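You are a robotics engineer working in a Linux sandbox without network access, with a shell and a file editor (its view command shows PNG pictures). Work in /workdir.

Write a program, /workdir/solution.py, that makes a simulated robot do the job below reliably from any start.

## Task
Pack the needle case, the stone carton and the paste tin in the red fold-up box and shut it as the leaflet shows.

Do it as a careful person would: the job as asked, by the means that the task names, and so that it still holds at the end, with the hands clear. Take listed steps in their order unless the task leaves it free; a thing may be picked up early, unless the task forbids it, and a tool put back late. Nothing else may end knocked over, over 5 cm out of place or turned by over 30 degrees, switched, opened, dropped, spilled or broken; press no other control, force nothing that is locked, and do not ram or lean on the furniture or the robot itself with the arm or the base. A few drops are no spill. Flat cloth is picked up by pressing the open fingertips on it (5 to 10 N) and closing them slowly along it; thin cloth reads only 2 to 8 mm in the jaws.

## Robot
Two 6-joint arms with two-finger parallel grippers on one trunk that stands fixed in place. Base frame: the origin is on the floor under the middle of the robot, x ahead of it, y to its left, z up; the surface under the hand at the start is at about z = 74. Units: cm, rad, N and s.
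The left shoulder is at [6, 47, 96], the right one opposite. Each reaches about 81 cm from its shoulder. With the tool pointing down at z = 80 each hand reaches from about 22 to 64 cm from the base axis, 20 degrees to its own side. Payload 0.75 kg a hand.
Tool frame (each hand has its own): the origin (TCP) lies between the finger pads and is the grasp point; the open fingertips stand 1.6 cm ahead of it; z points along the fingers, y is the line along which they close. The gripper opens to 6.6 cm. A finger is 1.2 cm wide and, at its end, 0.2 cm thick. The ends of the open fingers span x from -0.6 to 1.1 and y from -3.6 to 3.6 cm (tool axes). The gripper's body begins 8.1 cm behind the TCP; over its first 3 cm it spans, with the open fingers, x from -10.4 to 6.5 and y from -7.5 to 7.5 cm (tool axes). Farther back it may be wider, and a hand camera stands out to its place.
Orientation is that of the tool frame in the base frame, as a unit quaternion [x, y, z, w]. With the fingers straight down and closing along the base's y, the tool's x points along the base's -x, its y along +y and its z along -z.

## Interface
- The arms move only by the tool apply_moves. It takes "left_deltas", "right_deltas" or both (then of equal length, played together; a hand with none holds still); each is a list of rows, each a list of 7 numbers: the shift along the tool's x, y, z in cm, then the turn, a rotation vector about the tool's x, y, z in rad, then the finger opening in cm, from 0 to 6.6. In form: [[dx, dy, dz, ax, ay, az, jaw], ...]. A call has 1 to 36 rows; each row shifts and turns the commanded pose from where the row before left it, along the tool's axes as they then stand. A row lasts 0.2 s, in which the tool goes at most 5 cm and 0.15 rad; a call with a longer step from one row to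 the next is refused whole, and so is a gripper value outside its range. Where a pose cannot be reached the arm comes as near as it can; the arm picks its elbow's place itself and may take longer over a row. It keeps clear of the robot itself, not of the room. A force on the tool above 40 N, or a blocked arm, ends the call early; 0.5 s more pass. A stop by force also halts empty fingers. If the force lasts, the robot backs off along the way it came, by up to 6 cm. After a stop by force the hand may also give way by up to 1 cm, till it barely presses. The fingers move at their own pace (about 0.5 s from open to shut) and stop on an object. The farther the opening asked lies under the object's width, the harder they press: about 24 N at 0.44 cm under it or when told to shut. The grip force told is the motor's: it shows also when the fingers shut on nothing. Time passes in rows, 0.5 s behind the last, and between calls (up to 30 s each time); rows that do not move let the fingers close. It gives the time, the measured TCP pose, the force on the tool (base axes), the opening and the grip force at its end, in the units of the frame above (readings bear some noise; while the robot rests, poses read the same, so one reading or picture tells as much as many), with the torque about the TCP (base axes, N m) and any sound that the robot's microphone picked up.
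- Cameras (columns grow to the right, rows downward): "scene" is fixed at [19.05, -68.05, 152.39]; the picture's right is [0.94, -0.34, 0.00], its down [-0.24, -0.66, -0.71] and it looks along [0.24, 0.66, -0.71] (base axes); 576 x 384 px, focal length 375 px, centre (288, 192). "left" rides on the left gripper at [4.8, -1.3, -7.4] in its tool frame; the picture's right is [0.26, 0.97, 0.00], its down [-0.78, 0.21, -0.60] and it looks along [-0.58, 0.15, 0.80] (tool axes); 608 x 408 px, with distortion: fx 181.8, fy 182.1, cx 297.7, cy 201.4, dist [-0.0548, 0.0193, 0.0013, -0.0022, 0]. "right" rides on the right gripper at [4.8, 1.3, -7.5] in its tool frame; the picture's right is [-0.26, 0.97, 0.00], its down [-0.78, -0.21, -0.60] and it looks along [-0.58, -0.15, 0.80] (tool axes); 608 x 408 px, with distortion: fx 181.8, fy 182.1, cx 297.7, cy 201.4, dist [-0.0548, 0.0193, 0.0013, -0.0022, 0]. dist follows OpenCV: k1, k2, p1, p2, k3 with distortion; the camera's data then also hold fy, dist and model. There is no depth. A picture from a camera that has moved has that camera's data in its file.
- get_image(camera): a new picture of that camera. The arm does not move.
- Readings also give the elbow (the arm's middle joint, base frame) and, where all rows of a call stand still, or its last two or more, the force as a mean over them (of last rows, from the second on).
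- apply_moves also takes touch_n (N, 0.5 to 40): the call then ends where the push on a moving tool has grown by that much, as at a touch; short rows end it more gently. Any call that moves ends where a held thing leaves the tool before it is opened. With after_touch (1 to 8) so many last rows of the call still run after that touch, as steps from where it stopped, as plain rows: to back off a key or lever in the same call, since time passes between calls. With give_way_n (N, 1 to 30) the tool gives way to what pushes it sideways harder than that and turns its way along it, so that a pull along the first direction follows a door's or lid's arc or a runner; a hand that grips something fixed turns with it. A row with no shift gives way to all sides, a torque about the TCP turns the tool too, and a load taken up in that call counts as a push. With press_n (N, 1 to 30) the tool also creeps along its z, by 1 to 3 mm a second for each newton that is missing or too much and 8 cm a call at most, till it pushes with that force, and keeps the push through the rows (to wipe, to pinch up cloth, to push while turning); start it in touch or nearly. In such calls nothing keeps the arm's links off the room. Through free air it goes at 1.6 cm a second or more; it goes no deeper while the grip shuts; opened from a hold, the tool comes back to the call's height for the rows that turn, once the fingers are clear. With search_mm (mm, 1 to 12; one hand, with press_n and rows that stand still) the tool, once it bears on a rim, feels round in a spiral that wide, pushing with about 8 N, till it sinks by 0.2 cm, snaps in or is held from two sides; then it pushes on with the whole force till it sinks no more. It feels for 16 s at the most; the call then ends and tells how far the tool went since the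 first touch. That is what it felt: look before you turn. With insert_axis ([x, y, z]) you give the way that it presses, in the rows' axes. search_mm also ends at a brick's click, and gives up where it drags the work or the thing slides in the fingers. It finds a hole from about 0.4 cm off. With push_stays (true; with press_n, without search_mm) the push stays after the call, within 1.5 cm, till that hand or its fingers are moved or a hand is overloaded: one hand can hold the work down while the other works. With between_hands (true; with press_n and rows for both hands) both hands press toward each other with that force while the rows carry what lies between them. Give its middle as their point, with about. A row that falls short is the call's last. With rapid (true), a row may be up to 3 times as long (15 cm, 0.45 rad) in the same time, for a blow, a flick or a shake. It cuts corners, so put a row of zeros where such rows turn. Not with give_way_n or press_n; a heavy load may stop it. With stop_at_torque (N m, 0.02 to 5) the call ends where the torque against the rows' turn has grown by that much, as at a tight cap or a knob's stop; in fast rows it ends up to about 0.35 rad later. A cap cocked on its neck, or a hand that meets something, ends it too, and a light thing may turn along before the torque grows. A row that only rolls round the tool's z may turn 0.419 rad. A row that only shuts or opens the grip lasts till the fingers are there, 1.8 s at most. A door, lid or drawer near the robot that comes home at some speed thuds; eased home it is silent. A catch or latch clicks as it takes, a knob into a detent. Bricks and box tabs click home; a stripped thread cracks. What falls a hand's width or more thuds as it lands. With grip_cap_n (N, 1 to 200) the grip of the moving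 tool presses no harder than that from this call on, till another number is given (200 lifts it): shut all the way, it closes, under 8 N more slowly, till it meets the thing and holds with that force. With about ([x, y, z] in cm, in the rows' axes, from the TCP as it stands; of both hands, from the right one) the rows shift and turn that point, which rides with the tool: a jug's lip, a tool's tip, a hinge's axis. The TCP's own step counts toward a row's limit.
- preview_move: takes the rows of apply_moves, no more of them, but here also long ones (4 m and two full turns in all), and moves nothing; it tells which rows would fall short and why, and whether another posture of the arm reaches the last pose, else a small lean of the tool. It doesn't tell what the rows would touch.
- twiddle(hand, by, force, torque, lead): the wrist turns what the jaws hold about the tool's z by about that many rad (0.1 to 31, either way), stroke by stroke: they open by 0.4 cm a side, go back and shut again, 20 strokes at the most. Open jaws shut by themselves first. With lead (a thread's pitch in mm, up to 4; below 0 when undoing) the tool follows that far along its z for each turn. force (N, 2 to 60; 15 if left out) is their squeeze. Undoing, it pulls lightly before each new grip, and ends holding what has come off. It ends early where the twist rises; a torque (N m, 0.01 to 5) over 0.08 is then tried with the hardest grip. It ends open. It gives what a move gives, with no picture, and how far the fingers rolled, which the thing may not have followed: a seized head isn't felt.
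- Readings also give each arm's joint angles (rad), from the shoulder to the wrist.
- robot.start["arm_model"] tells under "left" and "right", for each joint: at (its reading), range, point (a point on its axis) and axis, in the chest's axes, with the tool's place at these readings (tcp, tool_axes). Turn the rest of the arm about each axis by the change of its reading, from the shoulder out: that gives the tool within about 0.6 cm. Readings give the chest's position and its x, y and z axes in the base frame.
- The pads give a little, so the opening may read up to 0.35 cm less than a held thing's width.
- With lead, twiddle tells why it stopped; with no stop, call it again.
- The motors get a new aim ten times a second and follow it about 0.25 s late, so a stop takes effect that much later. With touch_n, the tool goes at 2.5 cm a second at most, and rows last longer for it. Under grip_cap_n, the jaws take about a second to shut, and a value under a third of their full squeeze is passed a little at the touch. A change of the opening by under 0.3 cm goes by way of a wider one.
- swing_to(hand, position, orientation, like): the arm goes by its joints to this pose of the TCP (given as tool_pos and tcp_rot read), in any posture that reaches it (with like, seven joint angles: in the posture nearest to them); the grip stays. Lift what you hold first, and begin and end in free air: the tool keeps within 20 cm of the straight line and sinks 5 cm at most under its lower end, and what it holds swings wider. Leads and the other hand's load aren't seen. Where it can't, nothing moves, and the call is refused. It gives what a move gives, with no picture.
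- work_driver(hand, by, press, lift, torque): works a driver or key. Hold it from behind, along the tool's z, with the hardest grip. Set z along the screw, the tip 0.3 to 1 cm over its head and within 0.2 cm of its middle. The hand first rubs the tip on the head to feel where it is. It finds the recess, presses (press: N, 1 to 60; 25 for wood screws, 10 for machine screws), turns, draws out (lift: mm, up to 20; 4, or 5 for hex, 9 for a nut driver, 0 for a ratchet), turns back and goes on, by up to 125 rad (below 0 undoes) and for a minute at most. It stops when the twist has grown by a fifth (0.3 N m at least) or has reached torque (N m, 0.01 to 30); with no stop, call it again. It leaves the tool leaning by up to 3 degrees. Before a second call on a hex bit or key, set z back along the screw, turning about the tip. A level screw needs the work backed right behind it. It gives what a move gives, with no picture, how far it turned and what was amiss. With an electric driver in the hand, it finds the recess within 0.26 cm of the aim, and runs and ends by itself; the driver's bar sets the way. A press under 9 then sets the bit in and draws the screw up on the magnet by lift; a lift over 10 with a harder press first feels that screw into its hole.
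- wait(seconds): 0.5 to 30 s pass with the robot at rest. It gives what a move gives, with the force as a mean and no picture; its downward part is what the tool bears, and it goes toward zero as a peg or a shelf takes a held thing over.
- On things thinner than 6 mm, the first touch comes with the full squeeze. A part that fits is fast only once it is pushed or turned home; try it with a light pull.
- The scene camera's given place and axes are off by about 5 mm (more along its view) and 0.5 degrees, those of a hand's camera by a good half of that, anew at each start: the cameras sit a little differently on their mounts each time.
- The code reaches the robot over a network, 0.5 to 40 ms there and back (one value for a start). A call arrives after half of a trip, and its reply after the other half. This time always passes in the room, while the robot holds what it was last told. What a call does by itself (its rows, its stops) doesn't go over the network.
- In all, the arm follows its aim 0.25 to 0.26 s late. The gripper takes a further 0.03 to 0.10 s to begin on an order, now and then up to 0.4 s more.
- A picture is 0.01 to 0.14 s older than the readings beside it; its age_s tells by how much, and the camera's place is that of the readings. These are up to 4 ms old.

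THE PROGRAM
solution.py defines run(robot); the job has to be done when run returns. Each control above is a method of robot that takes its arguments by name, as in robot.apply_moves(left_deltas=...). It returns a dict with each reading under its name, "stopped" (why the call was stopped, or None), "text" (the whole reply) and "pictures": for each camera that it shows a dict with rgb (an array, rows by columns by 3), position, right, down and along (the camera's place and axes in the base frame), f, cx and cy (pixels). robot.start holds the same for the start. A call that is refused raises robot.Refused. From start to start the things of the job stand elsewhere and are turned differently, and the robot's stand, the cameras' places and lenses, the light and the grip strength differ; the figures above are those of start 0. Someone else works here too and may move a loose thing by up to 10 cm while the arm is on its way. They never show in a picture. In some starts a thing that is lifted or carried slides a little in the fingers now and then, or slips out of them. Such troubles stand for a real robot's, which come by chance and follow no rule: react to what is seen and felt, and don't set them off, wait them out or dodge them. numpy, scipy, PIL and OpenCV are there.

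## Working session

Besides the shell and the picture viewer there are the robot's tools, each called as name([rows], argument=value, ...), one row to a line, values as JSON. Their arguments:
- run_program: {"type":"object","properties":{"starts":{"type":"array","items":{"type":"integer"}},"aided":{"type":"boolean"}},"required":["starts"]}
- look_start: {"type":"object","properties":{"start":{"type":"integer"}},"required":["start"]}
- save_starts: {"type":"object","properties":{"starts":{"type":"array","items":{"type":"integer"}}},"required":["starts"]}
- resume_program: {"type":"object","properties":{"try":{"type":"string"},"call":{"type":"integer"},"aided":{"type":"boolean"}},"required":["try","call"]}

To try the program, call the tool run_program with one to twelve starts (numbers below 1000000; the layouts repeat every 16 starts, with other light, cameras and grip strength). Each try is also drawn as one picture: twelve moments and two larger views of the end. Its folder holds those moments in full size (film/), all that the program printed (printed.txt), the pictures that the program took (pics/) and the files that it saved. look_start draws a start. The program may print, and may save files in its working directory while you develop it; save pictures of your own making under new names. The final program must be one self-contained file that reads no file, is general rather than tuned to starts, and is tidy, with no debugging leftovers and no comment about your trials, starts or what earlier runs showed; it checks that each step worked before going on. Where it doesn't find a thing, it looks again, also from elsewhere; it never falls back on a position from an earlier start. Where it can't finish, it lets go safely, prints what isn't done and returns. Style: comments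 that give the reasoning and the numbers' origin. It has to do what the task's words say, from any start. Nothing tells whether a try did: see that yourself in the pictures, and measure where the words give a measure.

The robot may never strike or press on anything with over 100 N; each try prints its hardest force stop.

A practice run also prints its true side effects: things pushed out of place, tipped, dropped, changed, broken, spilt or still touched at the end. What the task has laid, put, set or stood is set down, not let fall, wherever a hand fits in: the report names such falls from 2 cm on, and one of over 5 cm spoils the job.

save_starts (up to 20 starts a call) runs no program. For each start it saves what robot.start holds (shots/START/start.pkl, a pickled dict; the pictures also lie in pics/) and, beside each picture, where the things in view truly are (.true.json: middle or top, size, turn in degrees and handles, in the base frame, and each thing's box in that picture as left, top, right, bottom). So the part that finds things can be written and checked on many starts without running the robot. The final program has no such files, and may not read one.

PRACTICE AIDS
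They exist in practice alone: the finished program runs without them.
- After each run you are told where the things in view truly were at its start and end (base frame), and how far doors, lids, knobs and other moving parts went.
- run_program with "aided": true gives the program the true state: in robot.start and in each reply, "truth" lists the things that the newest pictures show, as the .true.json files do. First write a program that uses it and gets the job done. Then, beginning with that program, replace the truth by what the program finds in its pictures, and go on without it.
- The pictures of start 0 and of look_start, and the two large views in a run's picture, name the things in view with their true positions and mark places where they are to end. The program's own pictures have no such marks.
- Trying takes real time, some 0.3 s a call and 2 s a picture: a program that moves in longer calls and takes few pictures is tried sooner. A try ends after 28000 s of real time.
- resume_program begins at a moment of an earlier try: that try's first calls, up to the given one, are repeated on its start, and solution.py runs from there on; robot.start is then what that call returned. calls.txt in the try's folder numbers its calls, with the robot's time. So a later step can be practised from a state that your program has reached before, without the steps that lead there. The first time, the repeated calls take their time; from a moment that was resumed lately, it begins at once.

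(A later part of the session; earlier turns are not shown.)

```bash
cd /workdir && sed -n 1,260p src/7_folds.py
```

```text
# ---------------------------------------------------------------------------------------------------- working card
# Angles, forces and waiting times here were found by trial on this card. Waiting at the widest angle lets a crease
# set, so that it springs back less.

class Stance:
    """A hand at the crease frame C: jaws across the crease, camera toward the shoulder.

    The hand is tilted along the crease by the first of `tilts` with which it reaches all `spots` (x, z).
    """

    def __init__(self, arm, C, spots=(), lean=6, tilts=(0,)):
        self.arm, self.C, self.out, self.lean = arm, C, C[:3, 0], lean
        self.outer = 1 if np.cross(self.out, -UP) @ (arm.kin.shoulder - C[:3, 3]) > 0 else -1
        self.away = np.sign(C[:3, 1] @ (C[:3, 3] - arm.kin.shoulder))
        for self.tilt in tilts:
            if arm.reaches(*(self.at(*spot) for spot in spots)):
                break

    def at(self, x, z, lean=None, jaw=OPEN, finger=1):
        """Pose with the lowest corner of the outer (or inner, -1) finger's pad at (x, z), the hand leaning outward."""
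        R = tool_axes(vec(0, self.away * sin(self.tilt), -cos(self.tilt)), AHEAD * self.outer)
        R = self.C[:3, :3] @ about(LEFT, self.lean if lean is None else lean) @ R
        return with_tip(R, carry(self.C, (x, 0, z)) + UP * TIP_HALF * abs(R[2, 0]), self.outer * finger, jaw)

    def tip(self):
        """Where that corner of the outer finger is by the readings, in the frame C."""
        T = inverse(self.C) @ self.arm.actual
        return carry(T, TIP + vec(0, self.outer * self.arm.width / 2, 0)) - UP * TIP_HALF * abs(T[2, 0])

    def radial(self, angle):
        return self.out * cos(angle) + UP * sin(angle)


def lean_at(arm, point):
    """How far the hand leans out over an edge: enough to keep the inner finger off the card, less if room is scarce."""
    return float(np.interp(min(point[0] - 24, arm.leaflet_x - 2 - point[0]), [0, 1], [4, 6]))


def pressing_pose(arm, point, tilt):
    """Shut fingers on flat card; the hand is tilted back toward its own end and leans off what stands near."""
    away = -LEFT * arm.side
    R = tool_axes(away * tan(tilt) - UP, np.cross(UP, away))
    poses = [with_tip(about(LEFT, lean * np.sign(36 - point[0])) @ R, point + UP * (CARD + TIP_HALF * sin(tilt)))
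             for lean in range(20)]
    return next(filter(arm.has_room, poses), poses[0])


def least_tilt(arm, points, tilt):
    """The least tilt, from the given one on, with which the hand presses at all the points and rises from them."""
    while tilt < 42 and not arm.reaches(*(raised(pressing_pose(arm, p, tilt), h) for p in points for h in (0, 12))):
        tilt += 4
    return tilt


def press(robot, poses, force, against=NO_PUSH):
    """Press down at {arm: pose}; `against` is a sideways force that meets what the other hand will do."""
    for arm in poses:
        arm.jaw = 0.0
    robot.travel({arm: raised(T, 9) for arm, T in poses.items()})
    robot.follow({arm: [raised(T, 1), raised(T, 0.55), raised(T, 0.15), (raised(T, 0.15), 0.0, -UP * force),
                        (raised(T, 0.15), 0.0, against - UP * force)] for arm, T in poses.items()})


def hold_down(robot, arm, point, force=20, against=NO_PUSH, tilt=32):
    """Pin the card to the table. The tilt leaves room for the other hand."""
    press(robot, {arm: pressing_pose(arm, point, least_tilt(arm, [point], tilt))}, force, against)


def drag(robot, box, shift, hands):
    """Slide the box by (x, y, yaw) with a fingertip at each of {arm: y}; the pads grip better than the table."""
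    paths, ends = {}, {}
    for arm, y in hands.items():
        # A hand works best 32 to 45 cm out, so it may press up to 6 cm off the box's middle line.
        aside = np.clip(np.clip(box.at(0, y)[0], 32, 45) - box.at(0, y)[0], -6, 6) * np.sign(box.way(1, 0)[0])
        points = [carry(lying(*box.place + share * shift), (aside, y, 0)) for share in np.linspace(0, 1, 11)]
        tilt, way = least_tilt(arm, points[::5], 10), points[-1] - points[0]
        heading = way / max(np.linalg.norm(way), 0.8)
        paths[arm] = [(raised(pressing_pose(arm, p, tilt), 0.15), 0.0, 5 * heading - 14 * UP) for p in points]
        ends[arm] = way + 0.35 * heading        # the play in the joints, which the readings do not show
    press(robot, {arm: raised(path[0][0], -0.15) for arm, path in paths.items()}, 14)
    ends = np.array([carry(arm.actual, TIP) + way for arm, way in ends.items()])
    robot.follow(paths, speed=5)
    line = unit((ends[0] - ends[1]) * [1, 1, 0])
    for _ in range(3):
        short = (ends - [carry(arm.actual, TIP) for arm in hands]) * [1, 1, 0]
        short -= np.outer((short - short.mean(axis=0)) @ line, line)       # the card between the hands is rigid
        if np.abs(short).max() < 0.25:
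            break
        robot.follow({arm: [pose(position=np.clip(s, -1, 1)) @ arm.goal] for arm, s in zip(hands, short)}, speed=3)
    box.place = box.place + shift
    robot.lift(hands, 10)


def heave(robot, arm, C, reach, angle):
    """Swing flat card about the line C by its edge, `reach` away.

    No finger gets under card that lies flat. But a pad that pushes on the edge, against the hand that holds the
    card down, carries it up by friction.
    """
    spots = [(reach + 1, 0), (reach + 1, 7), (reach * cos(angle), reach * sin(angle) + 3)]
    s = Stance(arm, C, spots, lean_at(arm, carry(C, (reach, 0, 0))), (16, 24, 32, 40))
    arm.jaw, beside = OPEN, s.at(reach + 0.8, 0)
    robot.travel({arm: raised(beside, 8)})
    robot.move(arm, raised(beside, 2.6), raised(beside, 2), raised(beside, 1.5))
    dev.tip(s, "above")  # dev
    x = reach + 0.8 + 0.8 * (reach + 0.8 - s.tip()[0])     # moves end up to 0.5 cm off
    robot.move(arm, s.at(x, 1.3), s.at(x, 0.8), s.at(x, 0.1), (s.at(x, 0), OPEN, -5 * UP), speed=3)
    dev.tip(s, "low")  # dev
    dev.visual(s)  # dev
    # The jaws move more finely than the arm, so they bring the pad along the table to the edge.
    floor, jaw = s.tip()[2], float(np.clip(OPEN - 2 * (s.tip()[0] - reach + 0.4), 3.2, 5.6))
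    robot.move(arm, *[(s.at(x - (OPEN - w) / 2, floor, jaw=w), w, -4 * UP) for w in np.linspace(OPEN, jaw, 4)[1:]])
    dev.tip(s, "edge")  # dev
    # The fingertip has to stay on the table till the push is full, for the pad overlaps the edge by 0.2 cm at best.
    T = s.at(reach, floor, jaw=jaw)
    robot.move(arm, (T, jaw, -5 * s.out - 5 * UP), (T, jaw, -12 * s.out - 8 * UP), speed=3)
    dev.tip(s, "down")  # dev
    dev.visual(s)  # dev

    def at(a):
        return s.at(reach * cos(a), reach * sin(a) + floor, jaw=jaw)

    arc = [(at(a), jaw, min(1.5, a / 8) * s.radial(a + 90) - np.interp(a, [0, 20], [12, 15]) * s.radial(a))
           for a in np.linspace(0, angle, 13)]
    robot.move(arm, *arc, speed=7)
    robot.wait(2)
    dev.tip(s, "top", snap=True)  # dev
    T = at(0.45 * angle)
    robot.move(arm, *[(A, jaw, force / 2) for A, _, force in arc[-2:5:-1]], (T, jaw, NO_PUSH), (T, OPEN), raised(T, 3))


def on_panel(angle, r):
    """The point (x, z) of a panel's outside that is r from its crease, in the crease's frame."""
    return r * cos(angle) + CARD / 2 * sin(angle), r * sin(angle) + CARD / 2 * (1 - cos(angle))


def sweep_side(robot, arm, C, first, final=158):
    """Fold a side that already stands `first` degrees off the table over to `final`, and press it there."""
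    x, z = on_panel(first, SIDE)
    spots = [(SIDE + 1, 0), (0, SIDE), (SIDE * cos(final), 2)]
    s = Stance(arm, C, spots, lean_at(arm, carry(C, (x, 0, 0))), (30, 38))
    depth = min(z - 0.15, 1.2)      # how far down the pad reaches past the edge
    arm.jaw = OPEN
    robot.travel({arm: s.at(x + 0.8, 8)})
    robot.move(arm, s.at(x + 0.8, z - depth + 1.3))
    T = s.at(x, z - depth)
    robot.move(arm, s.at(x + 0.7, z - depth), T, (T, OPEN, -5.4 * s.out), speed=3)
    dev.tip(s, "edge")  # dev
    way = []
    for a in np.linspace(first, final, 22)[1:]:
        # Up to square the edge rides on the pad, held by friction; beyond it the fingertip bears on the panel.
        d, (x, z) = np.interp(a, [45, 85], [depth, 1.2]), on_panel(a, SIDE)
        x, z = (x - d * sin(s.lean), z - d) if a < 85 else (x - d * cos(a), z - d * sin(a))
        push = 5 * s.radial(a + 90) - np.interp(a, [30, 70], [7.2, 0]) * s.radial(a)
        push *= np.interp(a, [first, first + 12, 120, 150], [0.7, 1, 1, 1.6])
        jaw = float(np.interp(a, [50, 100], [OPEN, 3.2]))       # keeps the inner finger off the other hand
        way.append((s.at(x, z, jaw=jaw), jaw, push))
    robot.move(arm, *way, speed=5)
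    robot.wait(10)
    dev.tip(s, "over", snap=True)  # dev
    robot.move(arm, *[(T, jaw, NO_PUSH) for T, jaw, _ in way[:9:-2]], (s.at(2.5, 7), OPEN), s.at(2.5, 9))


def twist_ear(robot, arm, box, name, final, seconds):
    """Straddle an ear from above and twist it in about its upright crease."""
    s, end, side = (1 if name.endswith("+") else -1), (-1 if name.startswith("front") else 1), "side" + name[-1]

    def at(angle, tilt, sense):
        # The wrist's range does not allow the hand to line up with an ear that is bent outward.
        T, lined_up = (box.panel(name, {side: 90, name: a}) for a in (angle, max(angle, 0)))
        edge, inward = carry(T, (13.8 * s, end * (EAR_Y + 3.3), CARD / 2)), lined_up[:3, 2]
        # Tilt toward the shoulder gains reach, but across the ear it would bend the side wall at first.
        home = unit((arm.kin.shoulder - edge) * [1, 1, 0])
        home -= inward * max(home @ inward, -np.interp(angle, [40, 80], [0, 0.7]))
        R = tool_axes(-s * T[:3, 0] - home * tan(tilt), sense * inward)
        return with_tip(R, edge + R[:, 2] * 1.5)

    # Of the two ways round, the one with the long bracket pointing away from the other hand is tried first.
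    senses = sorted((1, -1), key=lambda sense: at(70, 0, sense)[:3, 0] @ box.way(0, end))
    choices = [(tilt, sense) for tilt in (0, 8, 14, 20, 26) for sense in senses]
    how = next((how for how in choices if arm.reaches(
        raised(at(box.angles[name], *how), 5), *(at(a, *how) for a in np.linspace(box.angles[name], final, 16)))), None)
    if not how:
        raise Stuck(f"the {arm.name} hand does not reach the {name[:-1]}")
    arm.jaw = 5.5
    robot.travel({arm: raised(at(box.angles[name], *how), 5)})
    look(robot, box, [arm], {side: box.angles[side], name: box.angles[name]})
    first, rest = box.angles[name], 0.56 * final
    T = at(first, *how)
    # The jaws stay wider than the card, so that it can slide in them; the fingers are 2 cm wide where they meet it.
    way = [(at(a, *how), (0.45 if a < 45 else 0.85) + 2 * tan(max(-a, 0))) for a in np.linspace(first, final, 15)]
    robot.move(arm, raised(T, 3), T, way[0], T, T, *way, speed=7)
    robot.wait(seconds)
    dev.snap(name, arm)  # dev
    T = at(rest, *how)
    robot.move(arm, *[at(a, *how) for a in np.linspace(final, rest, 6)], (T, 2.5), raised(T, 5))
    box.angles[name] = rest


def squeeze_ear(robot, arm, box, name):
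    """With one finger outside the side wall, push the ear on with the other and press it to the wall."""
    s, end, side = (1 if name.endswith("+") else -1), (-1 if name.startswith("front") else 1), "side" + name[-1]
    wall, away = box.panel(side, {side: 90}), box.way(0, -end)
    R = tool_axes(away * tan(16) - s * wall[:3, 0], np.cross(UP, away))

    def at(y, jaw, clear=CARD / 2, up=0.0):
        return raised(with_tip(R, carry(wall, (11.5 * s, end * (EAR_Y + y), jaw / 2 - clear))), up), jaw

    arm.jaw = 5.3
    robot.travel({arm: at(5, 5.3, 1.4, 5)[0]})
    robot.move(arm, at(5, 5.3, 1.4), at(-3, 5.3, 1.4), *[at(-3, jaw) for jaw in np.linspace(4, 2, 4)], speed=7)
    robot.wait(8)
    dev.snap(name, arm)  # dev
    robot.move(arm, at(-3, 4.0), at(-3, 5.3, 1.4), at(1, 5.3, 1.4), at(1, 5.3, 1.4, 5.5))
    box.angles[name] = 92


def nudge_side(robot, arm, box, name):
    """Push a side wall that has sagged a little past square."""
    s = Stance(arm, box.crease(name, -5), [(3, 3.5), (2.2, 9)], 0, (0, 10, 20, 30))
    above, beside, pushed = (s.at(x, z, jaw=4.5) for x, z in ((2.2, 9), (2.2, 3.6), (-0.1, 3.6)))
    arm.jaw = 4.5
    robot.travel({arm: above})
    robot.move(arm, beside, pushed, pushed, pushed, beside, above, speed=7)
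    box.angles[name] = 85


def check_pinch(arm, panel):
    """Shut on this card, the jaws read about 0.2 cm."""
    if arm.width < 0.08:
        raise Stuck(f"the {arm.name} hand missed the {panel}")


class Hem:
    """A hand that holds the free end of a row of panels. A shape gives the angles of the row's creases."""
    DEPTH = 2.0     # how far the fingers reach in over the edge

    def __init__(self, arm, box, row):
        self.arm, self.box, self.row = arm, box, row
        self.stance = Stance(arm, box.crease(row[0]))

    def at(self, shape, jaw=None, back=0.0):
        """Pose and opening with the edge on the outer finger's pad."""
        T = inverse(self.stance.C) @ self.box.panel(self.row[-1], dict(zip(self.row, shape)))
        x, _, z = carry(T, ROW_ENDS[self.row])
        # Near the table the hand cannot lie as flat as the card, and the jaws stay open by what that takes.
        slope = max(np.interp(z, [2, 10], [45, 25]), sum(shape))
        if jaw is None:
            jaw = CARD + self.DEPTH * tan(slope - sum(shape)) if slope > sum(shape) + 3 else 0.0
        x, z = x - self.DEPTH * cos(slope), max(z - self.DEPTH * sin(slope), 0.2)
        return self.stance.at(x + back, z, 90 - slope, max(jaw, CARD)), jaw

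    def way(self, *stops, push=NO_PUSH):
        steps = between(stops, 8)
        return [(*self.at(shape), push * (k + 1) / len(steps)) for k, shape in enumerate(steps)]

    def shape(self):
        return [self.box.angles[name] for name in self.row]

    def scoop(self, robot):
```

```bash
cd /workdir && sed -n 260,500p src/7_folds.py
```

```text
    def scoop(self, robot):
        """Get the outer finger under an edge that stands 2 cm or more off the table, and close in on it."""
        arm, now = self.arm, self.shape()
        T, arm.jaw = self.at(now, 3.2, 2.8)
        robot.travel({arm: raised(T, 6)})
        robot.move(arm, raised(T, 1), speed=6)
        robot.move(arm, T, self.at(now, 3.2), self.at(now, 2.3), self.at(now), speed=3)

    def release(self, robot, shape):
        T, _ = self.at(shape)
        robot.move(self.arm, (T, 0.0, NO_PUSH), (T, 3.5), T, backed(T, 4))
        self.box.angles.update(zip(self.row, shape))


def take_front(robot, hem, shape, holder, box, near):
    """Pinch the inner wall's edge while the other hand lifts that end of the tray by a side wall."""
    arm, C = hem.arm, box.crease("back")
    wall, away = box.panel("side" + SIGN[near], box.angles), box.way(0, -1)
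    across = wall[:3, 2] * np.sign(wall[:3, 2] @ np.cross(UP, away))
    down = with_tip(tool_axes(away * tan(30) - near * wall[:3, 0], across), carry(wall, (11.7 * near, -6, CARD / 2)))
    # Each degree about the back wall's foot lifts the edge by 0.48 cm. The open fingers span 2 to 7 cm.
    up = C @ pose(about(LEFT, max(6 - box.end_height(FRONT_ROW), 0) / 0.48)) @ inverse(C) @ down
    ready, T = (hem.at(shape, back=back)[0] for back in (2.2, 0.6))
    arm.jaw, holder.jaw = OPEN, 3.0
    robot.travel({arm: raised(ready, 3), holder: backed(down, 7)})
    robot.follow({arm: [ready] * 6, holder: [down, (down, 0.0), down, down, down, up]}, speed=5)
    dev.snap("tilted", arm)  # dev
    robot.move(arm, T, (T, 0.0), T, T, T, speed=4)
    dev.snap("pinched", arm)  # dev
    robot.follow({arm: [hem.at(shape)], holder: [down]}, speed=4)
    robot.move(holder, (down, 3.0), down, down, backed(down, 7), speed=6)
    check_pinch(arm, "inner wall")


def curl_front(robot, arm, holder, box, near):
    """Take the inner wall's edge and break the creases of the front in."""
    # Pulled taut, the row bends at the front wall's foot; rolled toward the hand, it bends at the inner wall's.
    gripped, pulled, eased, curled, rest = (22, 10, 10), (52, 13, 16), (22, 14, 28), (20, 12, 110), (25, 5, 65)
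    hem = Hem(arm, box, FRONT_ROW)
    take_front(robot, hem, gripped, holder, box, near)
    hold_down(robot, holder, box.at(0, 3), tilt=34)
    dev.snap("taken", arm)  # dev
    robot.move(arm, *hem.way(gripped, pulled, push=5 * hem.stance.radial(140)), speed=5)
    robot.wait(3)
    dev.snap("pulled", arm)  # dev
    robot.move(arm, *hem.way(pulled, eased), speed=5)
    robot.lift([holder], 9)
    robot.travel({holder: holder.parked()})
    robot.move(arm, *hem.way(eased, curled), speed=7)
    robot.wait(8)
    dev.snap("curled", arm)  # dev
    robot.move(arm, *hem.way(curled, rest), speed=7)
    hem.release(robot, rest)


def roll_front(robot, arm, holder, box, near):
    """Push the front wall up with the outer finger, bring the inner one down on the inner wall and squeeze."""
    s, first = Stance(arm, box.crease("front", -5 * near)), box.angles["front"]
    x, z = on_panel(first, 4.9)
    arm.jaw = OPEN
    robot.travel({arm: s.at(x + 2.5, z + 7, 25)})
    robot.move(arm, s.at(x + 1.5, 0.8, 30), speed=6)
    way = []
    for a, lean in zip(np.linspace(first, 88, 12), np.linspace(30, 60, 12)):
        x, z = on_panel(a, 4.9)
        x, z = (x - 1.2 * sin(lean), z - 1.2 * cos(lean)) if a + lean < 90 else on_panel(a, 3.8)
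        way.append((s.at(x, max(z, 0.5), lean), OPEN, 4 * s.radial(a + 90)))
    robot.move(arm, *way, speed=5)
    dev.tip(s, "up", snap=True)  # dev
    # The hand rights itself about the outer fingertip, and the inner finger folds the inner wall over the ears.
    robot.move(arm, *[(s.at(0.25, z, lean, jaw), jaw, -3 * s.out - down * UP) for lean, jaw, z, down in (
        (56, 5.8, 4, 0), (52, 5.2, 4, 0), (47, 4.7, 4, 0), (42, 4.3, 4, 0), (33, 4.1, 4, 0), (25, 3.9, 3.9, 2),
        (12, 3.7, 3.6, 8), (3, 3.6, 3.4, 14))], speed=4)
    dev.tip(s, "over", snap=True)  # dev
    # Squeezing wedges the hand up, so it presses down and shuts only as far as it has got down.
    for _ in range(20):
        z = s.tip()[2]
        jaw = max(1.0, min(arm.width - 0.8, np.interp(z, [1.8, 2.6, 3.3], [1, 2, 3])))
        T = s.at(0.2, max(z - 0.2, 1.6), 0, arm.width)
        robot.move(arm, (T, jaw, -np.interp(z, [1.6, 2.3], [2, 16]) * UP), *[T] * 5, speed=4, go_on=False)
        dev.tip(s, "squeeze")  # dev
        if arm.width < 1.5:
            break
    T = s.at(0.2, s.tip()[2], 0, 1.05)
    robot.move(arm, (T, 1.1, -2 * UP))
    dev.tip(s, "home", snap=True)  # dev
    # The tabs drop into their slots once the other hand presses the ridge flat while the jaws work the wall.
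    robot.lift([holder], 7)
    R = about(LEFT, -15) @ pressing_pose(holder, box.at(0, 0), 25)[:3, :3]
    robot.clicked = False
    for inward in (0.05, -0.2, 0.35):
        middle = carry(inverse(box.frame) @ arm.actual, TIP)[1]
        B = pose(R, box.at(6 * near, middle + inward, 4.9) - R @ (TIP + AHEAD * TIP_HALF))
        robot.move(holder, raised(B, 2.5))
        robot.move(holder, raised(B, 0.8), B, (B, 0.0, -16 * UP), B, B, speed=4)
        for jaw in (0.0, 1.3, 0.0, 1.5):
            if not robot.clicked:
                robot.move(arm, (T, jaw), *[T] * 5)
                dev.tip(s, "jaw %g" % jaw, snap=True)  # dev
        if robot.clicked:
            robot.follow({arm: [(T, 1.5)] * 6, holder: [(B, 0.0, -22 * UP)] * 6})
            break
        robot.lift([holder], 2.5)
    robot.lift([holder], 6)
    robot.move(arm, (T, 3.0 if robot.clicked else OPEN, NO_PUSH), T, T, raised(T, 8))
    if robot.clicked:
        dev.snap("clicked", arm)  # dev
        # The tabs click a little before they are fully home.
        robot.travel({holder: holder.parked()})
        hold_down(robot, arm, box.at(0, -EAR_Y, WALL), 26, tilt=0)
        robot.wait(3)
        dev.snap("pressed", arm)  # dev
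        robot.lift([arm], 7)


def tip_tray(robot, arm, box, angle):
    """Swing the empty tray up about the back wall's foot with a pad on the front wall, as in `heave`."""
    s, reach, height = Stance(arm, box.crease("back", inward=True)), 2 * WALL_Y + CARD / 2, 1.5

    def at(a, off=0.0):
        return s.at((reach + off) * cos(a) - height * sin(a), (reach + off) * sin(a) + height * cos(a), 12)

    arm.jaw = OPEN
    robot.travel({arm: raised(at(0, 1.5), 7)})
    arc = [(at(a), OPEN, min(1.5, a / 8) * s.radial(a + 90) - 8 * s.radial(a)) for a in np.linspace(0, angle, 9)]
    robot.move(arm, at(0, 1.5), at(0), *arc, speed=7)
    robot.wait(2)
    dev.tip(s, "top", snap=True); dev.snap("top", None)  # dev
    T = at(angle / 4, 1.5)
    robot.move(arm, *[(A, OPEN, force / 2) for A, _, force in arc[-2:1:-1]], (T, OPEN, NO_PUSH), raised(T, 7))


def grip_front(robot, arm, box):
    """Hold the box down by its finished front wall, which is 1 cm thick."""
    T = Stance(arm, box.crease("front")).at(CARD / 2, 3.0, 0, 1.05)
    arm.jaw = 3.2
    robot.travel({arm: raised(T, 6)})
    robot.move(arm, T, (T, 0.0), T, T, (T, 0.0, -20 * UP))


def raise_back(robot, arm, box):
    """Take the flap's raised edge and swing the whole row up about the back wall's foot."""
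    hem = Hem(arm, box, BACK_ROW)
    hem.scoop(robot)
    dev.snap("taken", arm)  # dev
    # Kept taut, the row bends at its foot.
    now, square, rest = hem.shape(), (84, 6, -6), (32, 4, 0)
    robot.move(arm, *hem.way(now, (30, 8, 0), square, push=2 * UP), speed=9)
    robot.wait(3)
    dev.snap("lifted", None)  # dev
    robot.move(arm, *hem.way(square, rest), speed=9)
    hem.release(robot, rest)


def twist_wing(robot, arm, box, s):
    """Pinch a wing's rear corner and roll it over the lid."""
    name, final, rest = "wing" + SIGN[s], 153, 88

    def at(angle):
        # Slanting the hand keeps its inner finger off the lid; done earlier, it would straighten the wrist.
        T, slant = box.panel(name, {**box.angles, name: angle}), np.interp(angle, [0, 55, 120], [8, 12, 28])
        R = tool_axes(-T[:3, 1] * cos(slant) - s * T[:3, 0] * sin(slant), s * T[:3, 2])
        return with_tip(R, carry(T, (s * (WING_X + 3.3), 26.2, CARD / 2)))

    first = box.angles[name]
    T, arm.jaw = at(first), 3.0
    robot.travel({arm: backed(T, 6)})
    robot.move(arm, T, (T, 0.0), T, T, T, speed=6)
    check_pinch(arm, "wing")
    robot.move(arm, *map(at, np.linspace(first, final, 16)), speed=6)
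    dev.say("   ", arm.width, gap(arm.goal, arm.actual)); dev.snap(name, arm)  # dev
    robot.wait(10)
    dev.snap(name, None)  # dev
    T = at(rest)
    robot.move(arm, *map(at, np.linspace(final, rest, 6)), (T, 2.0), T, backed(T, 6))
    box.angles[name] = rest


def fold_flap(robot, arm, box):
    """Take the flap, which now stands free in the air, and curl it over."""
    hem = Hem(arm, box, BACK_ROW)
    back, lid, flap = hem.shape()
    now, rest = (back - 2, lid, max(35 - back - lid, flap)), (30, 3, 66)
    T, arm.jaw = hem.at(now)[0], OPEN
    robot.travel({arm: backed(T, 6)})
    robot.move(arm, T, (T, 0.0), T, T, T)
    check_pinch(arm, "flap")
    robot.move(arm, *hem.way(now, (20, 12, 30), (14, 8, 115)), speed=9)
    robot.wait(3)
    dev.snap("curled", arm)  # dev
    robot.move(arm, *hem.way((14, 8, 115), rest), speed=9)
    hem.release(robot, rest)


def shut_lid(robot, fore_arm, aft_arm, box):
    """One hand brings the lid over and holds the rear corner; the other steers the flap in behind the front wall."""
    fore, rear = Stance(fore_arm, box.crease("front")), Stance(aft_arm, box.crease("back"))

    def under_lid(back, lid, r, lean, jaw, off=0.3):
        """The inner finger on the lid's outside, r from its crease."""
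        x = WALL * cos(back) + r * cos(back + lid) + off * sin(back + lid)
        z = WALL * sin(back) + r * sin(back + lid) - off * cos(back + lid) + CARD / 2
        return rear.at(x, z, lean, jaw, -1), jaw

    def on_lid(gape, lean, jaw, r=14.1):
        """The other hand's inner finger on top of the lid, which gapes by that angle."""
        return fore.at(r * cos(gape) - 2 * WALL_Y, HEIGHT + r * sin(gape), lean, jaw, -1), jaw

    # A fingertip before the front wall keeps the box from sliding while the lid is pushed up from behind.
    fore_arm.jaw = aft_arm.jaw = 0.0
    back, lid = box.angles["back"], box.angles["lid"]
    T, _ = under_lid(back - 4, lid, 13.3, 68, 0.0, 1.0)
    robot.travel({fore_arm: fore.at(2.5, 9, 50, 0), aft_arm: backed(T, 8)})
    robot.follow({fore_arm: [fore.at(2.5, 3.5, 50, 0), fore.at(0.45, 3, 50, 0)], aft_arm: [backed(T, 4), T]})
    stops = [(50, 10, 13, 68, 0), (62, 28, 11, 66, 1), (72, 38, 7.5, 65, 5.5), (80, 40, 5.8, 65, OPEN)]
    stops = [(back, lid, 13.3, 68, 0)] + [stop for stop in stops[:-1] if stop[0] > back] + stops[-1:]
    robot.move(aft_arm, *[under_lid(*stop) for stop in between(stops, 4)])
    dev.snap("raised", None)  # dev
    # With the outer fingertip on the back wall the hand tips forward, and the inner finger takes the lid down.
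    robot.move(aft_arm, (rear.at(0.1, 3.8, 65), OPEN, -2.5 * rear.out), speed=4)
    robot.move(aft_arm, *[rear.at(0.1, 3.8, lean) for lean in np.linspace(60, 33, 6)], speed=5)
    dev.tip(rear, "low", snap=fore_arm)  # dev
    # The flap rests at about 65 degrees and would miss the box: the outer finger holds it in as the lid goes down.
    robot.move(fore_arm, fore.at(5, 5, 50, 0), (fore.at(5, 14, 35, 0), 6.2), on_lid(44, 15, 6.2), speed=9)
    robot.move(fore_arm, on_lid(32, 15, 6.2), on_lid(25, 15, 6.2), on_lid(19, 16, 6.2), speed=5)
    dev.snap("at flap", fore_arm)  # dev
    stops = [(19, 16, 6.2), (19, 20, 4.7), (19, 31, 3.4), (18, 45, 2.6)]
    robot.move(fore_arm, *[on_lid(*stop) for stop in between(stops, 4)], speed=4)
    dev.snap("pushed", fore_arm)  # dev
    robot.move(fore_arm, on_lid(14, 45, 2.6), on_lid(10.5, 44, 2.6), speed=3)
    dev.snap("entered", fore_arm)  # dev
    robot.move(aft_arm, rear.at(0.15, 3.8, 24), (rear.at(0.15, 3.7, 14), OPEN, -3 * UP - 1.5 * rear.out), speed=5)
    # Nothing stops the lid when it is level, so it is pressed down by position.
    T = on_lid(0, 40, 0.0, 14.0)[0]
    robot.move(fore_arm, backed(fore_arm.goal, 3), on_lid(20, 40, 0.0, 13.5), raised(T, 1.5), raised(T, 0.3), speed=5)
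    robot.lower_to(fore_arm, T, 0.3)
    dev.tip(fore, "shut", snap=True)  # dev
    T = aft_arm.goal
    robot.move(aft_arm, (T, OPEN, -5 * rear.out), T, T, (T, OPEN, NO_PUSH), backed(T, 2), backed(T, 10))
    robot.lift([fore_arm], 10)
```

```bash
cd /workdir && cat src/8_job.py; cat probe.py
```

```text
# ---------------------------------------------------------------------------------------------------- the job

def look(robot, box, cameras, *guesses, scan=()):
    """Update the model from new pictures; each guess is {crease: angle} for a state that the box may be in."""
    pictures = [robot.picture(camera) for camera in cameras]
    if box.fit(pictures, guesses, scan):
        return
    if None not in cameras:
        pictures.append(robot.picture())
    believed = box.place
    box.search(pictures)
    if not box.fit(pictures, guesses, scan):
        box.place = believed
        raise Stuck("the box does not look as it should")


def shapes(row, *angles):
    """Guesses for a row of creases."""
    return [dict(zip(row, shape)) for shape in angles]


def viewing_pose(arm, point, distance=26, tilt=22):
    """A pose from which the camera has `point` in the part of its picture that the fingers leave clear."""
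    away = -LEFT * arm.side
    axes = [tool_axes(away * tan(angle) - UP, np.cross(UP, away)) for angle in range(tilt, 60, 4)]
    poses = [pose(R, point - R @ (arm.mount[:3, 3] + distance * vec(-0.17, 0, 1))) for R in axes]
    return next(filter(arm.reaches, poses), poses[0])


def leaflet_foot(picture, box):
    """The x at which the leaflet meets the table, told by its nearest red drawing, which shows up to 5 cm beyond."""
    red = (picture.from_above(picture.red) > 0.5) & ~footprint(flat_outlines(box.place), 2) & (MAP[..., 0] > 50)
    red = cv2.morphologyEx(red.astype(np.uint8), cv2.MORPH_OPEN, np.ones((2, 2), np.uint8)) > 0
    return MAP[red][:, 0].min(initial=90) - 5


class Job:
    """The fore arm is the one at the front wall's end of the box, the aft arm the one at the lid's end."""
    # Where the box's origin is put along y (toward the fore arm), so that both arms reach what a stage needs.
    SIDES_Y, EARS_Y, CURL_Y, ROLL_Y = 7, 1, 9, 3

    def __init__(self, link):
        self.robot, self.locked = Robot(link), ()
        # The slots keep the things 1.8 cm from the wings and leave room for the opening fingers, in this order.
        self.items = [Item("needle case", (12.5, 3.4, 1.9), "blue", (-4.3, 0.2, 90)),
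                      Item("stone carton", (8.5, 3.0, 2.0), "yellow", (2.5, 3.3, 0)),
                      Item("paste tin", (5.4, 5.4, 2.0), "green", (2.4, -2.4, 90))]

    def stages(self):
        return [("find the box and the things", self.survey), ("make room", self.make_room),
                ("fold up the sides", self.sides), ("fold in the ears", self.ears),
                ("crease the front wall", self.crease_front), ("lock the front wall", self.lock_front),
                ("crease the back wall", self.crease_back), ("pack the things", self.pack),
                ("raise the back wall", self.back), ("fold the lid's wings", self.wings),
                ("fold the flap", self.flap), ("shut the lid", self.lid)]

    def until(self, done, action, *args):
        """Do something, up to four times, till the pictures bear it out."""
        for _ in range(4):
            try:
                action(*args)
            except Stuck as trouble:
                print("Trying again:", trouble)
                self.let_go()
                self.look_afresh()
            if done():
                return
            dev.say("NOT DONE", action.__name__, args)  # dev
        raise Stuck("four attempts did not do it")

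    def let_go(self):
        """Take all force off, open the jaws a little, draw back and park."""
        robot = self.robot
        for arm in robot.arms:
            T = arm.goal
            robot.move(arm, (T, arm.jaw, NO_PUSH), (T, min(OPEN, arm.width + 1.5)), T, T, backed(T, 2))
            rise(robot, arm, 14)
        robot.travel({arm: arm.parked() for arm in robot.arms})

    def look_afresh(self):
        """After a mishap any crease that has been worked on, and is not locked, may stand elsewhere."""
        loose = [name for name, angle in self.box.angles.items() if abs(angle) > 3 and name not in self.locked]
        self.inspect({self.fore: -8, self.aft: 14}, distance=36, scan=loose)

    def inspect(self, ys, *guesses, scan=(), distance=26):
        """Look at the box, each camera of {arm: y} at that place on its middle line."""
        for arm in ys:
            arm.jaw = OPEN
        self.robot.travel({arm: viewing_pose(arm, self.box.at(0, y, 2), distance) for arm, y in ys.items()})
        look(self.robot, self.box, list(ys), *guesses, scan=scan)

    def work_place(self, y, edge=None, far=False):
        """Where the box should lie for a stage; with `edge`, for lifting its far or near edge, that far out.

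        A finger beside the near edge needs the table under it (x = 25.7 or more is safe) and the gripper has to
        clear the platform; beside the far edge it needs 1.8 cm before the leaflet.
        """
        x = min(38.3, self.foot - 14.7) if edge is None else min(26.5 + edge, self.foot - (1.8 if far else 0.7) - edge)
        return vec(x, y * self.fore.side, self.box.place[2] + wrapped(self.yaw - self.box.place[2]))

    def bring(self, place):
        """Slide the box to a place, unless it is there."""
        box, hands = self.box, {self.fore: -1, self.aft: 22}
        for slack in (1, 1, 1.3, 2):
            # Only across the table is the room scarce.
            if (np.abs(place - box.place) < slack * vec(0.5 if self.foot < 58 else 0.9, 1.5, 3)).all():
                return
            drag(self.robot, box, place - box.place, hands)
            look(self.robot, box, hands)
        raise Stuck("the box does not slide to where it is wanted")

    def survey(self):
        robot = self.robot
        self.box = box = calibrate(robot)
        # The box is turned the shorter way round till it lies along the table; `near` is the sign of its near side.
        self.near = 1 if cos(box.place[2]) < 0 else -1
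        self.yaw = 180 if self.near > 0 else 0
        self.fore, self.aft = robot.arms[::self.near]
        pictures = [robot.picture(camera) for camera in (None, *robot.arms)]
        self.foot = self.fore.leaflet_x = self.aft.leaflet_x = leaflet_foot(pictures[0], box)
        dev.say("   foot", self.foot)  # dev
        for item in self.items:
            find_item(robot, item, pictures)

    def needed_room(self):
        """Map of what the blank will slide over, and of the lane in which a hand scoops up the front wall."""
        stops = [self.box.place, self.work_place(self.SIDES_Y, SIDE_X + SIDE), self.work_place(self.EARS_Y),
                 self.work_place(self.CURL_Y)]
        outlines = [outline for place in [stops[0]] + between(stops, 8) for outline in flat_outlines(place)]
        return footprint(outlines + [carry(lying(*stops[-1]), [(-3, 0, 0), (3, 0, 0), (3, -28, 0), (-3, -28, 0)])], 2)

    def others(self, item):
        return [other for other in self.items if other is not item]

    def set_aside(self, item):
        """Carry a thing to the nearest free place at an end of the table."""
        taken = self.needed_room() | footprint([other.outline_at(other.place) for other in self.others(item)], 2.5)
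        places = [vec(x, y * np.sign(item.place[1]), yaw)
                  for x in range(30, 52, 2) for y in range(33, 48, 2) for yaw in (0, 90)]
        for place in sorted(places, key=lambda place: item.apart(place, item.place)):
            x, y = np.abs(item.outline_at(place)).T
            if (x.min() > 27 and y.max() < 50 and not (footprint([item.outline_at(place)], 1) & taken).any()
                    and plan_grasp(self.robot, self.box, item, self.others(item), place)):
                return move_item(self.robot, self.box, item, self.others(item), place)
        raise Stuck(f"there is no free place for the {item.name}")

    def make_room(self):
        for item in self.items:
            def clear():
                return not (footprint([item.outline_at(item.place)]) & self.needed_room()).any()

            if not clear():
                self.until(clear, self.set_aside, item)

    def sides(self):
        """Fold up the two sides. Each hand keeps to its own half of the box.

        Each side is first pinned while the rest of the blank is tipped up about its crease, which leaves it
        standing 10 to 15 degrees off the table; from there a pad can sweep it over.
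        """
        robot, box, near, angles = self.robot, self.box, self.near, self.box.angles
        hands, tries = {near: self.aft, -near: self.fore}, {near: 0, -near: 0}
        names = {s: "side" + sign for s, sign in SIGN.items()}

        def tip():
            # The flatter side is pinned. The more the other one stands up already, the better the pad takes it.
            s = min(tries, key=lambda s: angles[names[s]] + 2 * tries[s])
            tries[s] += 1
            self.bring(self.work_place(self.SIDES_Y, SIDE_X + SIDE, far=s == near))
            C = box.crease(names[s], inward=True)
            hold_down(robot, hands[s], box.at(s * (SIDE_X + 2.3), 0), 20, 5 * C[:3, 0], 30)
            heave(robot, hands[-s], C, 2 * SIDE_X + SIDE, 47)
            robot.lift([hands[s]], 9)
            look(robot, box, robot.arms, *({names[s]: a, names[-s]: angles[names[-s]]} for a in (14, 0)))

        def fold(s, name):
            self.bring(self.work_place(self.SIDES_Y, SIDE_X + SIDE, far=s != near))
            stagger = 2 * box.way(0, 1)[1] * hands[s].side      # each hand a little toward its own shoulder
            C = box.crease(name, stagger)
            hold_down(robot, hands[-s], box.at(-4.5 * s, -stagger), 20, 4 * C[:3, 0])
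            sweep_side(robot, hands[s], C, angles[name])
            robot.lift([hands[-s]], 9)
            look(robot, box, robot.arms, {name: 88}, {name: 55}, {name: angles[name]})

        for least, of in ((3, max), (7, min)):
            self.until(lambda: of(angles[name] for name in names.values()) > least, tip)
        for s in (-near, near):
            self.until(lambda: angles[names[s]] > 78, fold, s, names[s])

    def ears(self):
        robot, box = self.robot, self.box

        def fold(end, arm, holder, y, least):
            self.bring(self.work_place(self.EARS_Y))
            pair = [end + sign for sign in "+-"]
            # Folding a side presses its ears on the table and leaves them bent outward, by up to 45 degrees.
            self.inspect({arm: 1.1 * y}, scan=pair)
            hold_down(robot, holder, box.at(0, -1.15 * y), 15)
            for name in pair:
                # The front ears get caught in the front wall. Those at the back have to stand square by
                # themselves, or the lid's wings would come down on them; so they are folded much further.
                if box.angles[name] <= least and end == "front ear":
                    twist_ear(robot, arm, box, name, 142, 6)
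                elif box.angles[name] <= least:
                    twist_ear(robot, arm, box, name, 115, 1)
                    squeeze_ear(robot, arm, box, name)
            robot.lift([holder], 10)
            self.inspect({arm: y, holder: -0.5 * y}, scan=pair)

        for end, *how, least in (("front ear", self.fore, self.aft, -9, 68), ("back ear", self.aft, self.fore, 9, 78)):
            self.until(lambda: min(box.angles[end + sign] for sign in "+-") > least, fold, end, *how, least)

    def crease_front(self):
        robot, box, fore, aft, angles = self.robot, self.box, self.fore, self.aft, self.box.angles

        def curl():
            self.bring(self.work_place(self.CURL_Y))
            self.inspect({fore: -15, aft: 3}, distance=24)
            before = [angles[name] for name in FRONT_ROW]
            curl_front(robot, fore, aft, box, self.near)
            self.inspect({fore: -13, aft: 3}, *shapes(FRONT_ROW, (24, 2, 65), before))

        self.until(lambda: angles["front"] > 15 and angles["top"] + angles["inner"] > 45, curl)

    def lock_front(self):
        robot, box, fore, aft, angles = self.robot, self.box, self.fore, self.aft, self.box.angles
        locked = {"front": 90, "top": 86, "inner": 94, "front ear+": 90, "front ear-": 90, "side+": 89, "side-": 89}

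        def roll():
            self.bring(self.work_place(self.ROLL_Y))
            hold_down(robot, aft, box.at(2 * self.near, 3), 20, 4 * box.way(0, -1), 34)
            for name in ("side+", "side-"):
                if angles[name] < 84:
                    nudge_side(robot, fore, box, name)
            rise(robot, fore, 14)
            self.inspect({fore: -13})
            roll_front(robot, fore, aft, box, self.near)
            # Unless its tabs hold it, the wall springs back by 30 degrees or so.
            self.inspect({fore: -9, aft: 3}, locked, {"front": 58, "top": 45, "inner": 65})

        self.until(lambda: angles["front"] > 80 and angles["top"] + angles["inner"] > 160, roll)
        self.locked = locked

    def crease_back(self):
        """While the tray is empty, tipping it leaves the lid's end off the table, where a hand can take it later."""
        robot, box, further_each_time = self.robot, self.box, iter((33, 39, 45, 51))

        def tip():
            self.bring(self.work_place(self.ROLL_Y))
            hold_down(robot, self.aft, box.at(0, WALL_Y + 3.5), 20, 5 * box.way(0, -1), 40)
            tip_tray(robot, self.fore, box, next(further_each_time))
            robot.lift([self.aft], 10)
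            self.inspect({self.fore: -5, self.aft: 24}, *shapes(BACK_ROW, (9, 0, 0), (0, 0, 0)), distance=30)

        self.until(lambda: box.end_height(BACK_ROW) > 2.2, tip)

    def pack(self):
        robot, box = self.robot, self.box

        def slot(item):
            x, y, yaw = item.slot
            return vec(*box.at(x * self.near, y)[:2], box.place[2] + yaw)

        def put(item):
            if not plan_grasp(robot, box, item, self.others(item), slot(item)):
                self.set_aside(item)
            move_item(robot, box, item, self.others(item), slot(item))

        for item in self.items:
            self.until(lambda: item.apart(item.place, slot(item)) < 1.0, put, item)

    def look_at_lid(self, *guesses):
        self.aft.jaw = OPEN
        self.robot.travel({self.aft: viewing_pose(self.aft, self.box.at(0, 25, 8), 30, 30)})
        look(self.robot, self.box, [self.aft, None], *guesses)

    def hold_front(self):
        """Have the fore hand hold the box, unless it does already."""
        if not self.fore.push.any():
            self.inspect({self.fore: -8, self.aft: 22}, distance=34 if self.box.angles["back"] > 5 else 26)
            grip_front(self.robot, self.fore, self.box)

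    def back(self):
        def lift():
            self.hold_front()
            raise_back(self.robot, self.aft, self.box)
            self.look_at_lid(*shapes(BACK_ROW, *((a, 5, 0) for a in range(4, 45, 8))))

        self.until(lambda: self.box.angles["back"] > 20, lift)

    def wings(self):
        robot, box, aft, angles = self.robot, self.box, self.aft, self.box.angles

        def fold(s, name):
            self.hold_front()
            before = angles[name]
            twist_wing(robot, aft, box, s)
            self.look_at_lid({name: 85}, {name: 55}, {name: before})

        for s in (self.near, -self.near):
            self.until(lambda: angles["wing" + SIGN[s]] > 78, fold, s, "wing" + SIGN[s])

    def flap(self):
        robot, box, fore, angles = self.robot, self.box, self.fore, self.box.angles

        def fold():
            self.hold_front()
            fold_flap(robot, self.aft, box)
            self.look_at_lid(*shapes(BACK_ROW, *((a, 3, b) for a in (20, 28, 36) for b in (65, 20))))

        self.until(lambda: angles["flap"] > 50, fold)
        robot.move(fore, (fore.goal, 0.0, NO_PUSH), (fore.goal, 3.2), fore.goal, fore.goal, raised(fore.goal, 8))

    def lid(self):
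        robot, box, angles = self.robot, self.box, self.box.angles

        def shut():
            shut_lid(robot, self.fore, self.aft, box)
            robot.wait(5)       # a lid that does not hold has opened by then
            states = [(90, 90, 90), (85, 82, 70), (75, 65, 65), (55, 50, 65), (50, 25, 65)]
            self.inspect({self.fore: -8, self.aft: 8}, *shapes(BACK_ROW, *states), distance=34)

        self.until(lambda: angles["back"] > 82 and angles["back"] + angles["lid"] > 175, shut)


def run(robot):
    job = Job(robot)
    stages = job.stages()
    for number, (_, stage) in enumerate(stages):
        try:
            stage()
        except (Stuck, robot.Refused) as trouble:
            print(f"Stopped: {trouble}. Not done: " + "; ".join(text for text, _ in stages[number:]) + ".")
            break
    else:
        print("The three things are packed and the box is shut.")
    try:
        job.let_go()
    except (Stuck, robot.Refused) as trouble:
        print("The hands could not be parked:", trouble)
"""Development probes: truth against estimates, snapshots, checkpoints."""
import pickle, time, traceback, numpy as np, cv2
np.set_printoptions(precision=2,suppress=True,linewidth=200)
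SHORT={'right side':'side+','left side':'side-','right back ear':'back ear+','left back ear':'back ear-','right front ear':'front ear+','left front ear':'front ear-','back wall':'back','front wall':'front','wall top':'top','inner wall':'inner','lid':'lid','lid flap':'flap','right lid wing':'wing+','left lid wing':'wing-'}
AB=lambda n:n.replace('front ear','fe').replace('back ear','be').replace('side','s').replace('wing','w')
LINK=None; JOB=None; SNAP=False; SNAPS=[]; FITS=[]
class Link:
    def __init__(s,r,n=0):
        s.r=r; s.start=r.start; s.Refused=r.Refused; s.n=n; s.angles={}; s.box=None; s.things={}; s.t=r.start.get('t',0); s.last=r.start; s.age={}; s.take(r.start); s.log=[]
    def take(s,rep):
        for t in rep.get('truth',[]) or []:
            n=t['name']
            if n=='red fold-up box': s.box=t
            elif n[16:] in SHORT: s.angles[SHORT[n[16:]]]=t['now']; s.age[SHORT[n[16:]]]=s.t
            else: s.things[n]=t
    def __getattr__(s,name):
        if name.startswith('__') or name=='r': raise AttributeError(name)
        f=getattr(s.r,name)
        def call(**kw):
            s.n+=1
            rep=f(**kw); s.t=rep.get('t',s.t)
            if name=='get_image': s.take(rep)
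            else:
                s.last=rep
                extra=[l[:130] for l in rep['text'].split('\n') if not l.startswith(('left_','right_','t:','chest','left joints','right joints','stops so far'))]
                if extra: print('   [%d t=%.0f]'%(s.n,s.t),extra)
                s.log.append((s.n,s.t,name,{a.name:(a.goal.copy(),a.actual.copy(),a.width,a.push.copy(),rep.get(a.name+'_wrist_force'),rep[a.name+'_joint angles'],a.heading.copy(),a.motor_joints(a.goal)) for a in JOB.robot.arms}))
            return rep
        return call
def say(*a): print(*a)
shown={}
def truth():
    out=' '.join('%s=%.0f'%(AB(k),v) for k,v in LINK.angles.items() if abs(v-shown.get(k,0))>=2 and LINK.age.get(k)==LINK.t)
    shown.update({k:v for k,v in LINK.angles.items() if abs(v-shown.get(k,0))>=2})
    return out
def fitted(box,pictures,frames,place,angles,pro,contra,args=None):
    if LINK is None: return
    import full
    s='  LOOK #%d t=%.0f votes %.0f/%.0f at %s'%(LINK.n,LINK.t,pro,contra,np.round(place,1))
    if LINK.box:
        s+=' err %.1f %.1f %.0f | '%(*(place[:2]-LINK.box['centre'][:2]),full.wrapped(place[2]-LINK.box['yaw']))
        est={**box.angles,**angles}; out=[]
        for k,v in LINK.angles.items():
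            if abs(v-est[k])>4 or abs(v-shown.get(k,0))>=3:
                out.append('%s %.0f(%.0f%s)'%(AB(k),est[k],v,'' if LINK.age.get(k)==LINK.t else '?')); shown[k]=v
        s+=' '.join(out)
    else: s+=' '+' '.join('%s %.0f'%(AB(k),v) for k,v in angles.items())
    print(s)
    ims=[overlay(p,f,'#%d'%LINK.n) for p,f in zip(pictures,frames)]
    cv2.imwrite('fit_%03d.jpg'%LINK.n,np.hstack([cv2.resize(i,(608,408)) for i in ims]))
    pickle.dump(dict(place=box.place,angles=dict(box.angles),cams=[p.place for p in pictures],data=[{**p.data,'rgb':cv2.imencode('.png',p.data['rgb'])[1]} for p in pictures],args=args,n=LINK.n,true=(LINK.box,dict(LINK.angles))),open('fit_%03d.pkl'%LINK.n,'wb'))
def overlay(p,frames,label):
    import full
    im=np.clip(p.rgb[:,:,::-1],0,255).astype(np.uint8).copy()
    idx,uv,n,alone,sh=full.visible_rim(p,frames)
    if len(idx):
        off,clear=full.find_edges(p,uv,n,alone,3)
        for q,a,o,c in zip(uv,alone,off,clear):
            col=((0,255,0) if a else (255,255,0)) if c>0 and abs(o)<1.2 else (255,0,255)
            cv2.circle(im,tuple(int(v) for v in np.round(q*8)),8,col,-1,cv2.LINE_AA,3)
    if p.size[0]>600: im=im[::-1,::-1].copy()
    cv2.putText(im,label,(5,20),0,.6,(0,255,0),2)
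    return im
def item(it,misfit):
    if LINK is None: return
    import full
    t=LINK.things.get(it.name); s='  ITEM #%d %s %s %.2f%s'%(LINK.n,it.name[:6],np.round(it.place,1),misfit,'' if it.size==it.flat_size else ' ON SIDE')
    if t: s+=' err %.1f %.1f %.0f z %.1f tilt %s'%(*(it.place[:2]-t['centre'][:2]),0 if it.round else full.wrapped(it.place[2]-t['yaw'],180),t['centre'][2]-74,t['tilt'])
    print(s)
def snap(label,arm,force=False):
    if not (SNAP or force): return ''
    c=arm.name if arm else 'scene'
    im=LINK.get_image(camera=c)['pictures'][c]['rgb'][:,:,::-1].copy()
    if arm: im=im[::-1,::-1].copy()
    cv2.putText(im,'#%d %s'%(LINK.n,label),(5,20),0,.6,(0,255,0),2); SNAPS.append(im); cv2.imwrite('snap_%03d.jpg'%LINK.n,im)
    print('     snap',label,'#%d'%LINK.n,truth())
def tip(s,label,snap=False):
    a=s.arm; F=LINK.last.get(a.name+'_mean force',LINK.last[a.name+'_wrist_force'])
    print('    .',label,s.tip(),'w',a.width,'F',np.round(s.C[:3,:3].T@F),'tilt',s.tilt)
    if snap: globals()['snap'](label,a if snap is True else snap)
VISUAL=False
def visual(s):
    if not VISUAL: return
    import full as F
    a,box=s.arm,JOB.box; p=JOB.robot.picture(a); g=F.inverse(box.frame)@p.place
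    x,cov,m=F.fit_edges([p],lambda x:[F.panel_frames(F.inverse(F.nudged(g,x)),box.angles)],np.zeros(6),[1,1,1,.4,.4,.4],(16,10,6,4,3,2))
    T=F.inverse(s.C)@F.nudged(p.place,x)@F.inverse(a.mount)
    print('    . visual',F.carry(T,F.TIP+F.vec(0,s.outer*a.width/2,0))-F.UP*F.TIP_HALF*abs(T[2,0]),round(m))
    cv2.imwrite('vis_%03d.jpg'%LINK.n,overlay(p,F.panel_frames(F.inverse(F.nudged(g,x)),box.angles),'v'))
def sheet(ims,cols,out='/workdir/v/a.png',sc=1):
    H=max(i.shape[0] for i in ims);W=max(i.shape[1] for i in ims)
    ims=[np.pad(i,((0,H-i.shape[0]),(0,W-i.shape[1]),(0,0))) for i in ims]
    while len(ims)%cols: ims.append(np.zeros_like(ims[0]))
    im=np.vstack([np.hstack(ims[i:i+cols]) for i in range(0,len(ims),cols)])
    cv2.imwrite(out,im if sc==1 else cv2.resize(im,None,fx=sc,fy=sc,interpolation=cv2.INTER_AREA))
def runner(ck=None,last=99,snaps=(),body=None,vis=False):
    """Run the stages from a checkpoint on, up to stage `last`; snapshots in the stages `snaps`."""
    def run(r):
        global LINK,JOB,SNAP,VISUAL
        VISUAL=vis
        import full,sys,os
        out=sys.stdout; sys.stdout=open('log.txt','w',buffering=1); t0=time.time()
        first=0; SNAPS.clear(); shown.clear()
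        if ck:
            n,first,JOB,angles=pickle.load(open('/workdir/runs/'+ck,'rb')); LINK=Link(r,n); LINK.angles=angles; JOB.robot.link=LINK; JOB.locked=getattr(JOB,'locked',())
        else: LINK=Link(r); JOB=full.Job(LINK)
        result='ok'
        try:
            if body: SNAP=True; body(JOB)
            else:
              for k,(text,stage) in enumerate(JOB.stages()):
                if not first<=k<=last: continue
                SNAP=k in snaps
                print('STAGE',k,text,'#%d t=%.0f real %.0f'%(LINK.n,LINK.t,time.time()-t0))
                stage(); save(k+1)
              if last>20: JOB.let_go()
        except Exception: result=traceback.format_exc()[-700:]; print(result)
        print('END #%d t=%.0f real %.0f'%(LINK.n,LINK.t,time.time()-t0))
        pickle.dump(LINK.log,open('log.pkl','wb')); sys.stdout=out; print(result)
    return run
def save(k,name=None):
    JOB.robot.link=None; pickle.dump((LINK.n,k,JOB,LINK.angles),open('ck_%s.pkl'%(name or k),'wb')); JOB.robot.link=LINK
    print('CHECKPOINT',name or k,'call',LINK.n)
```

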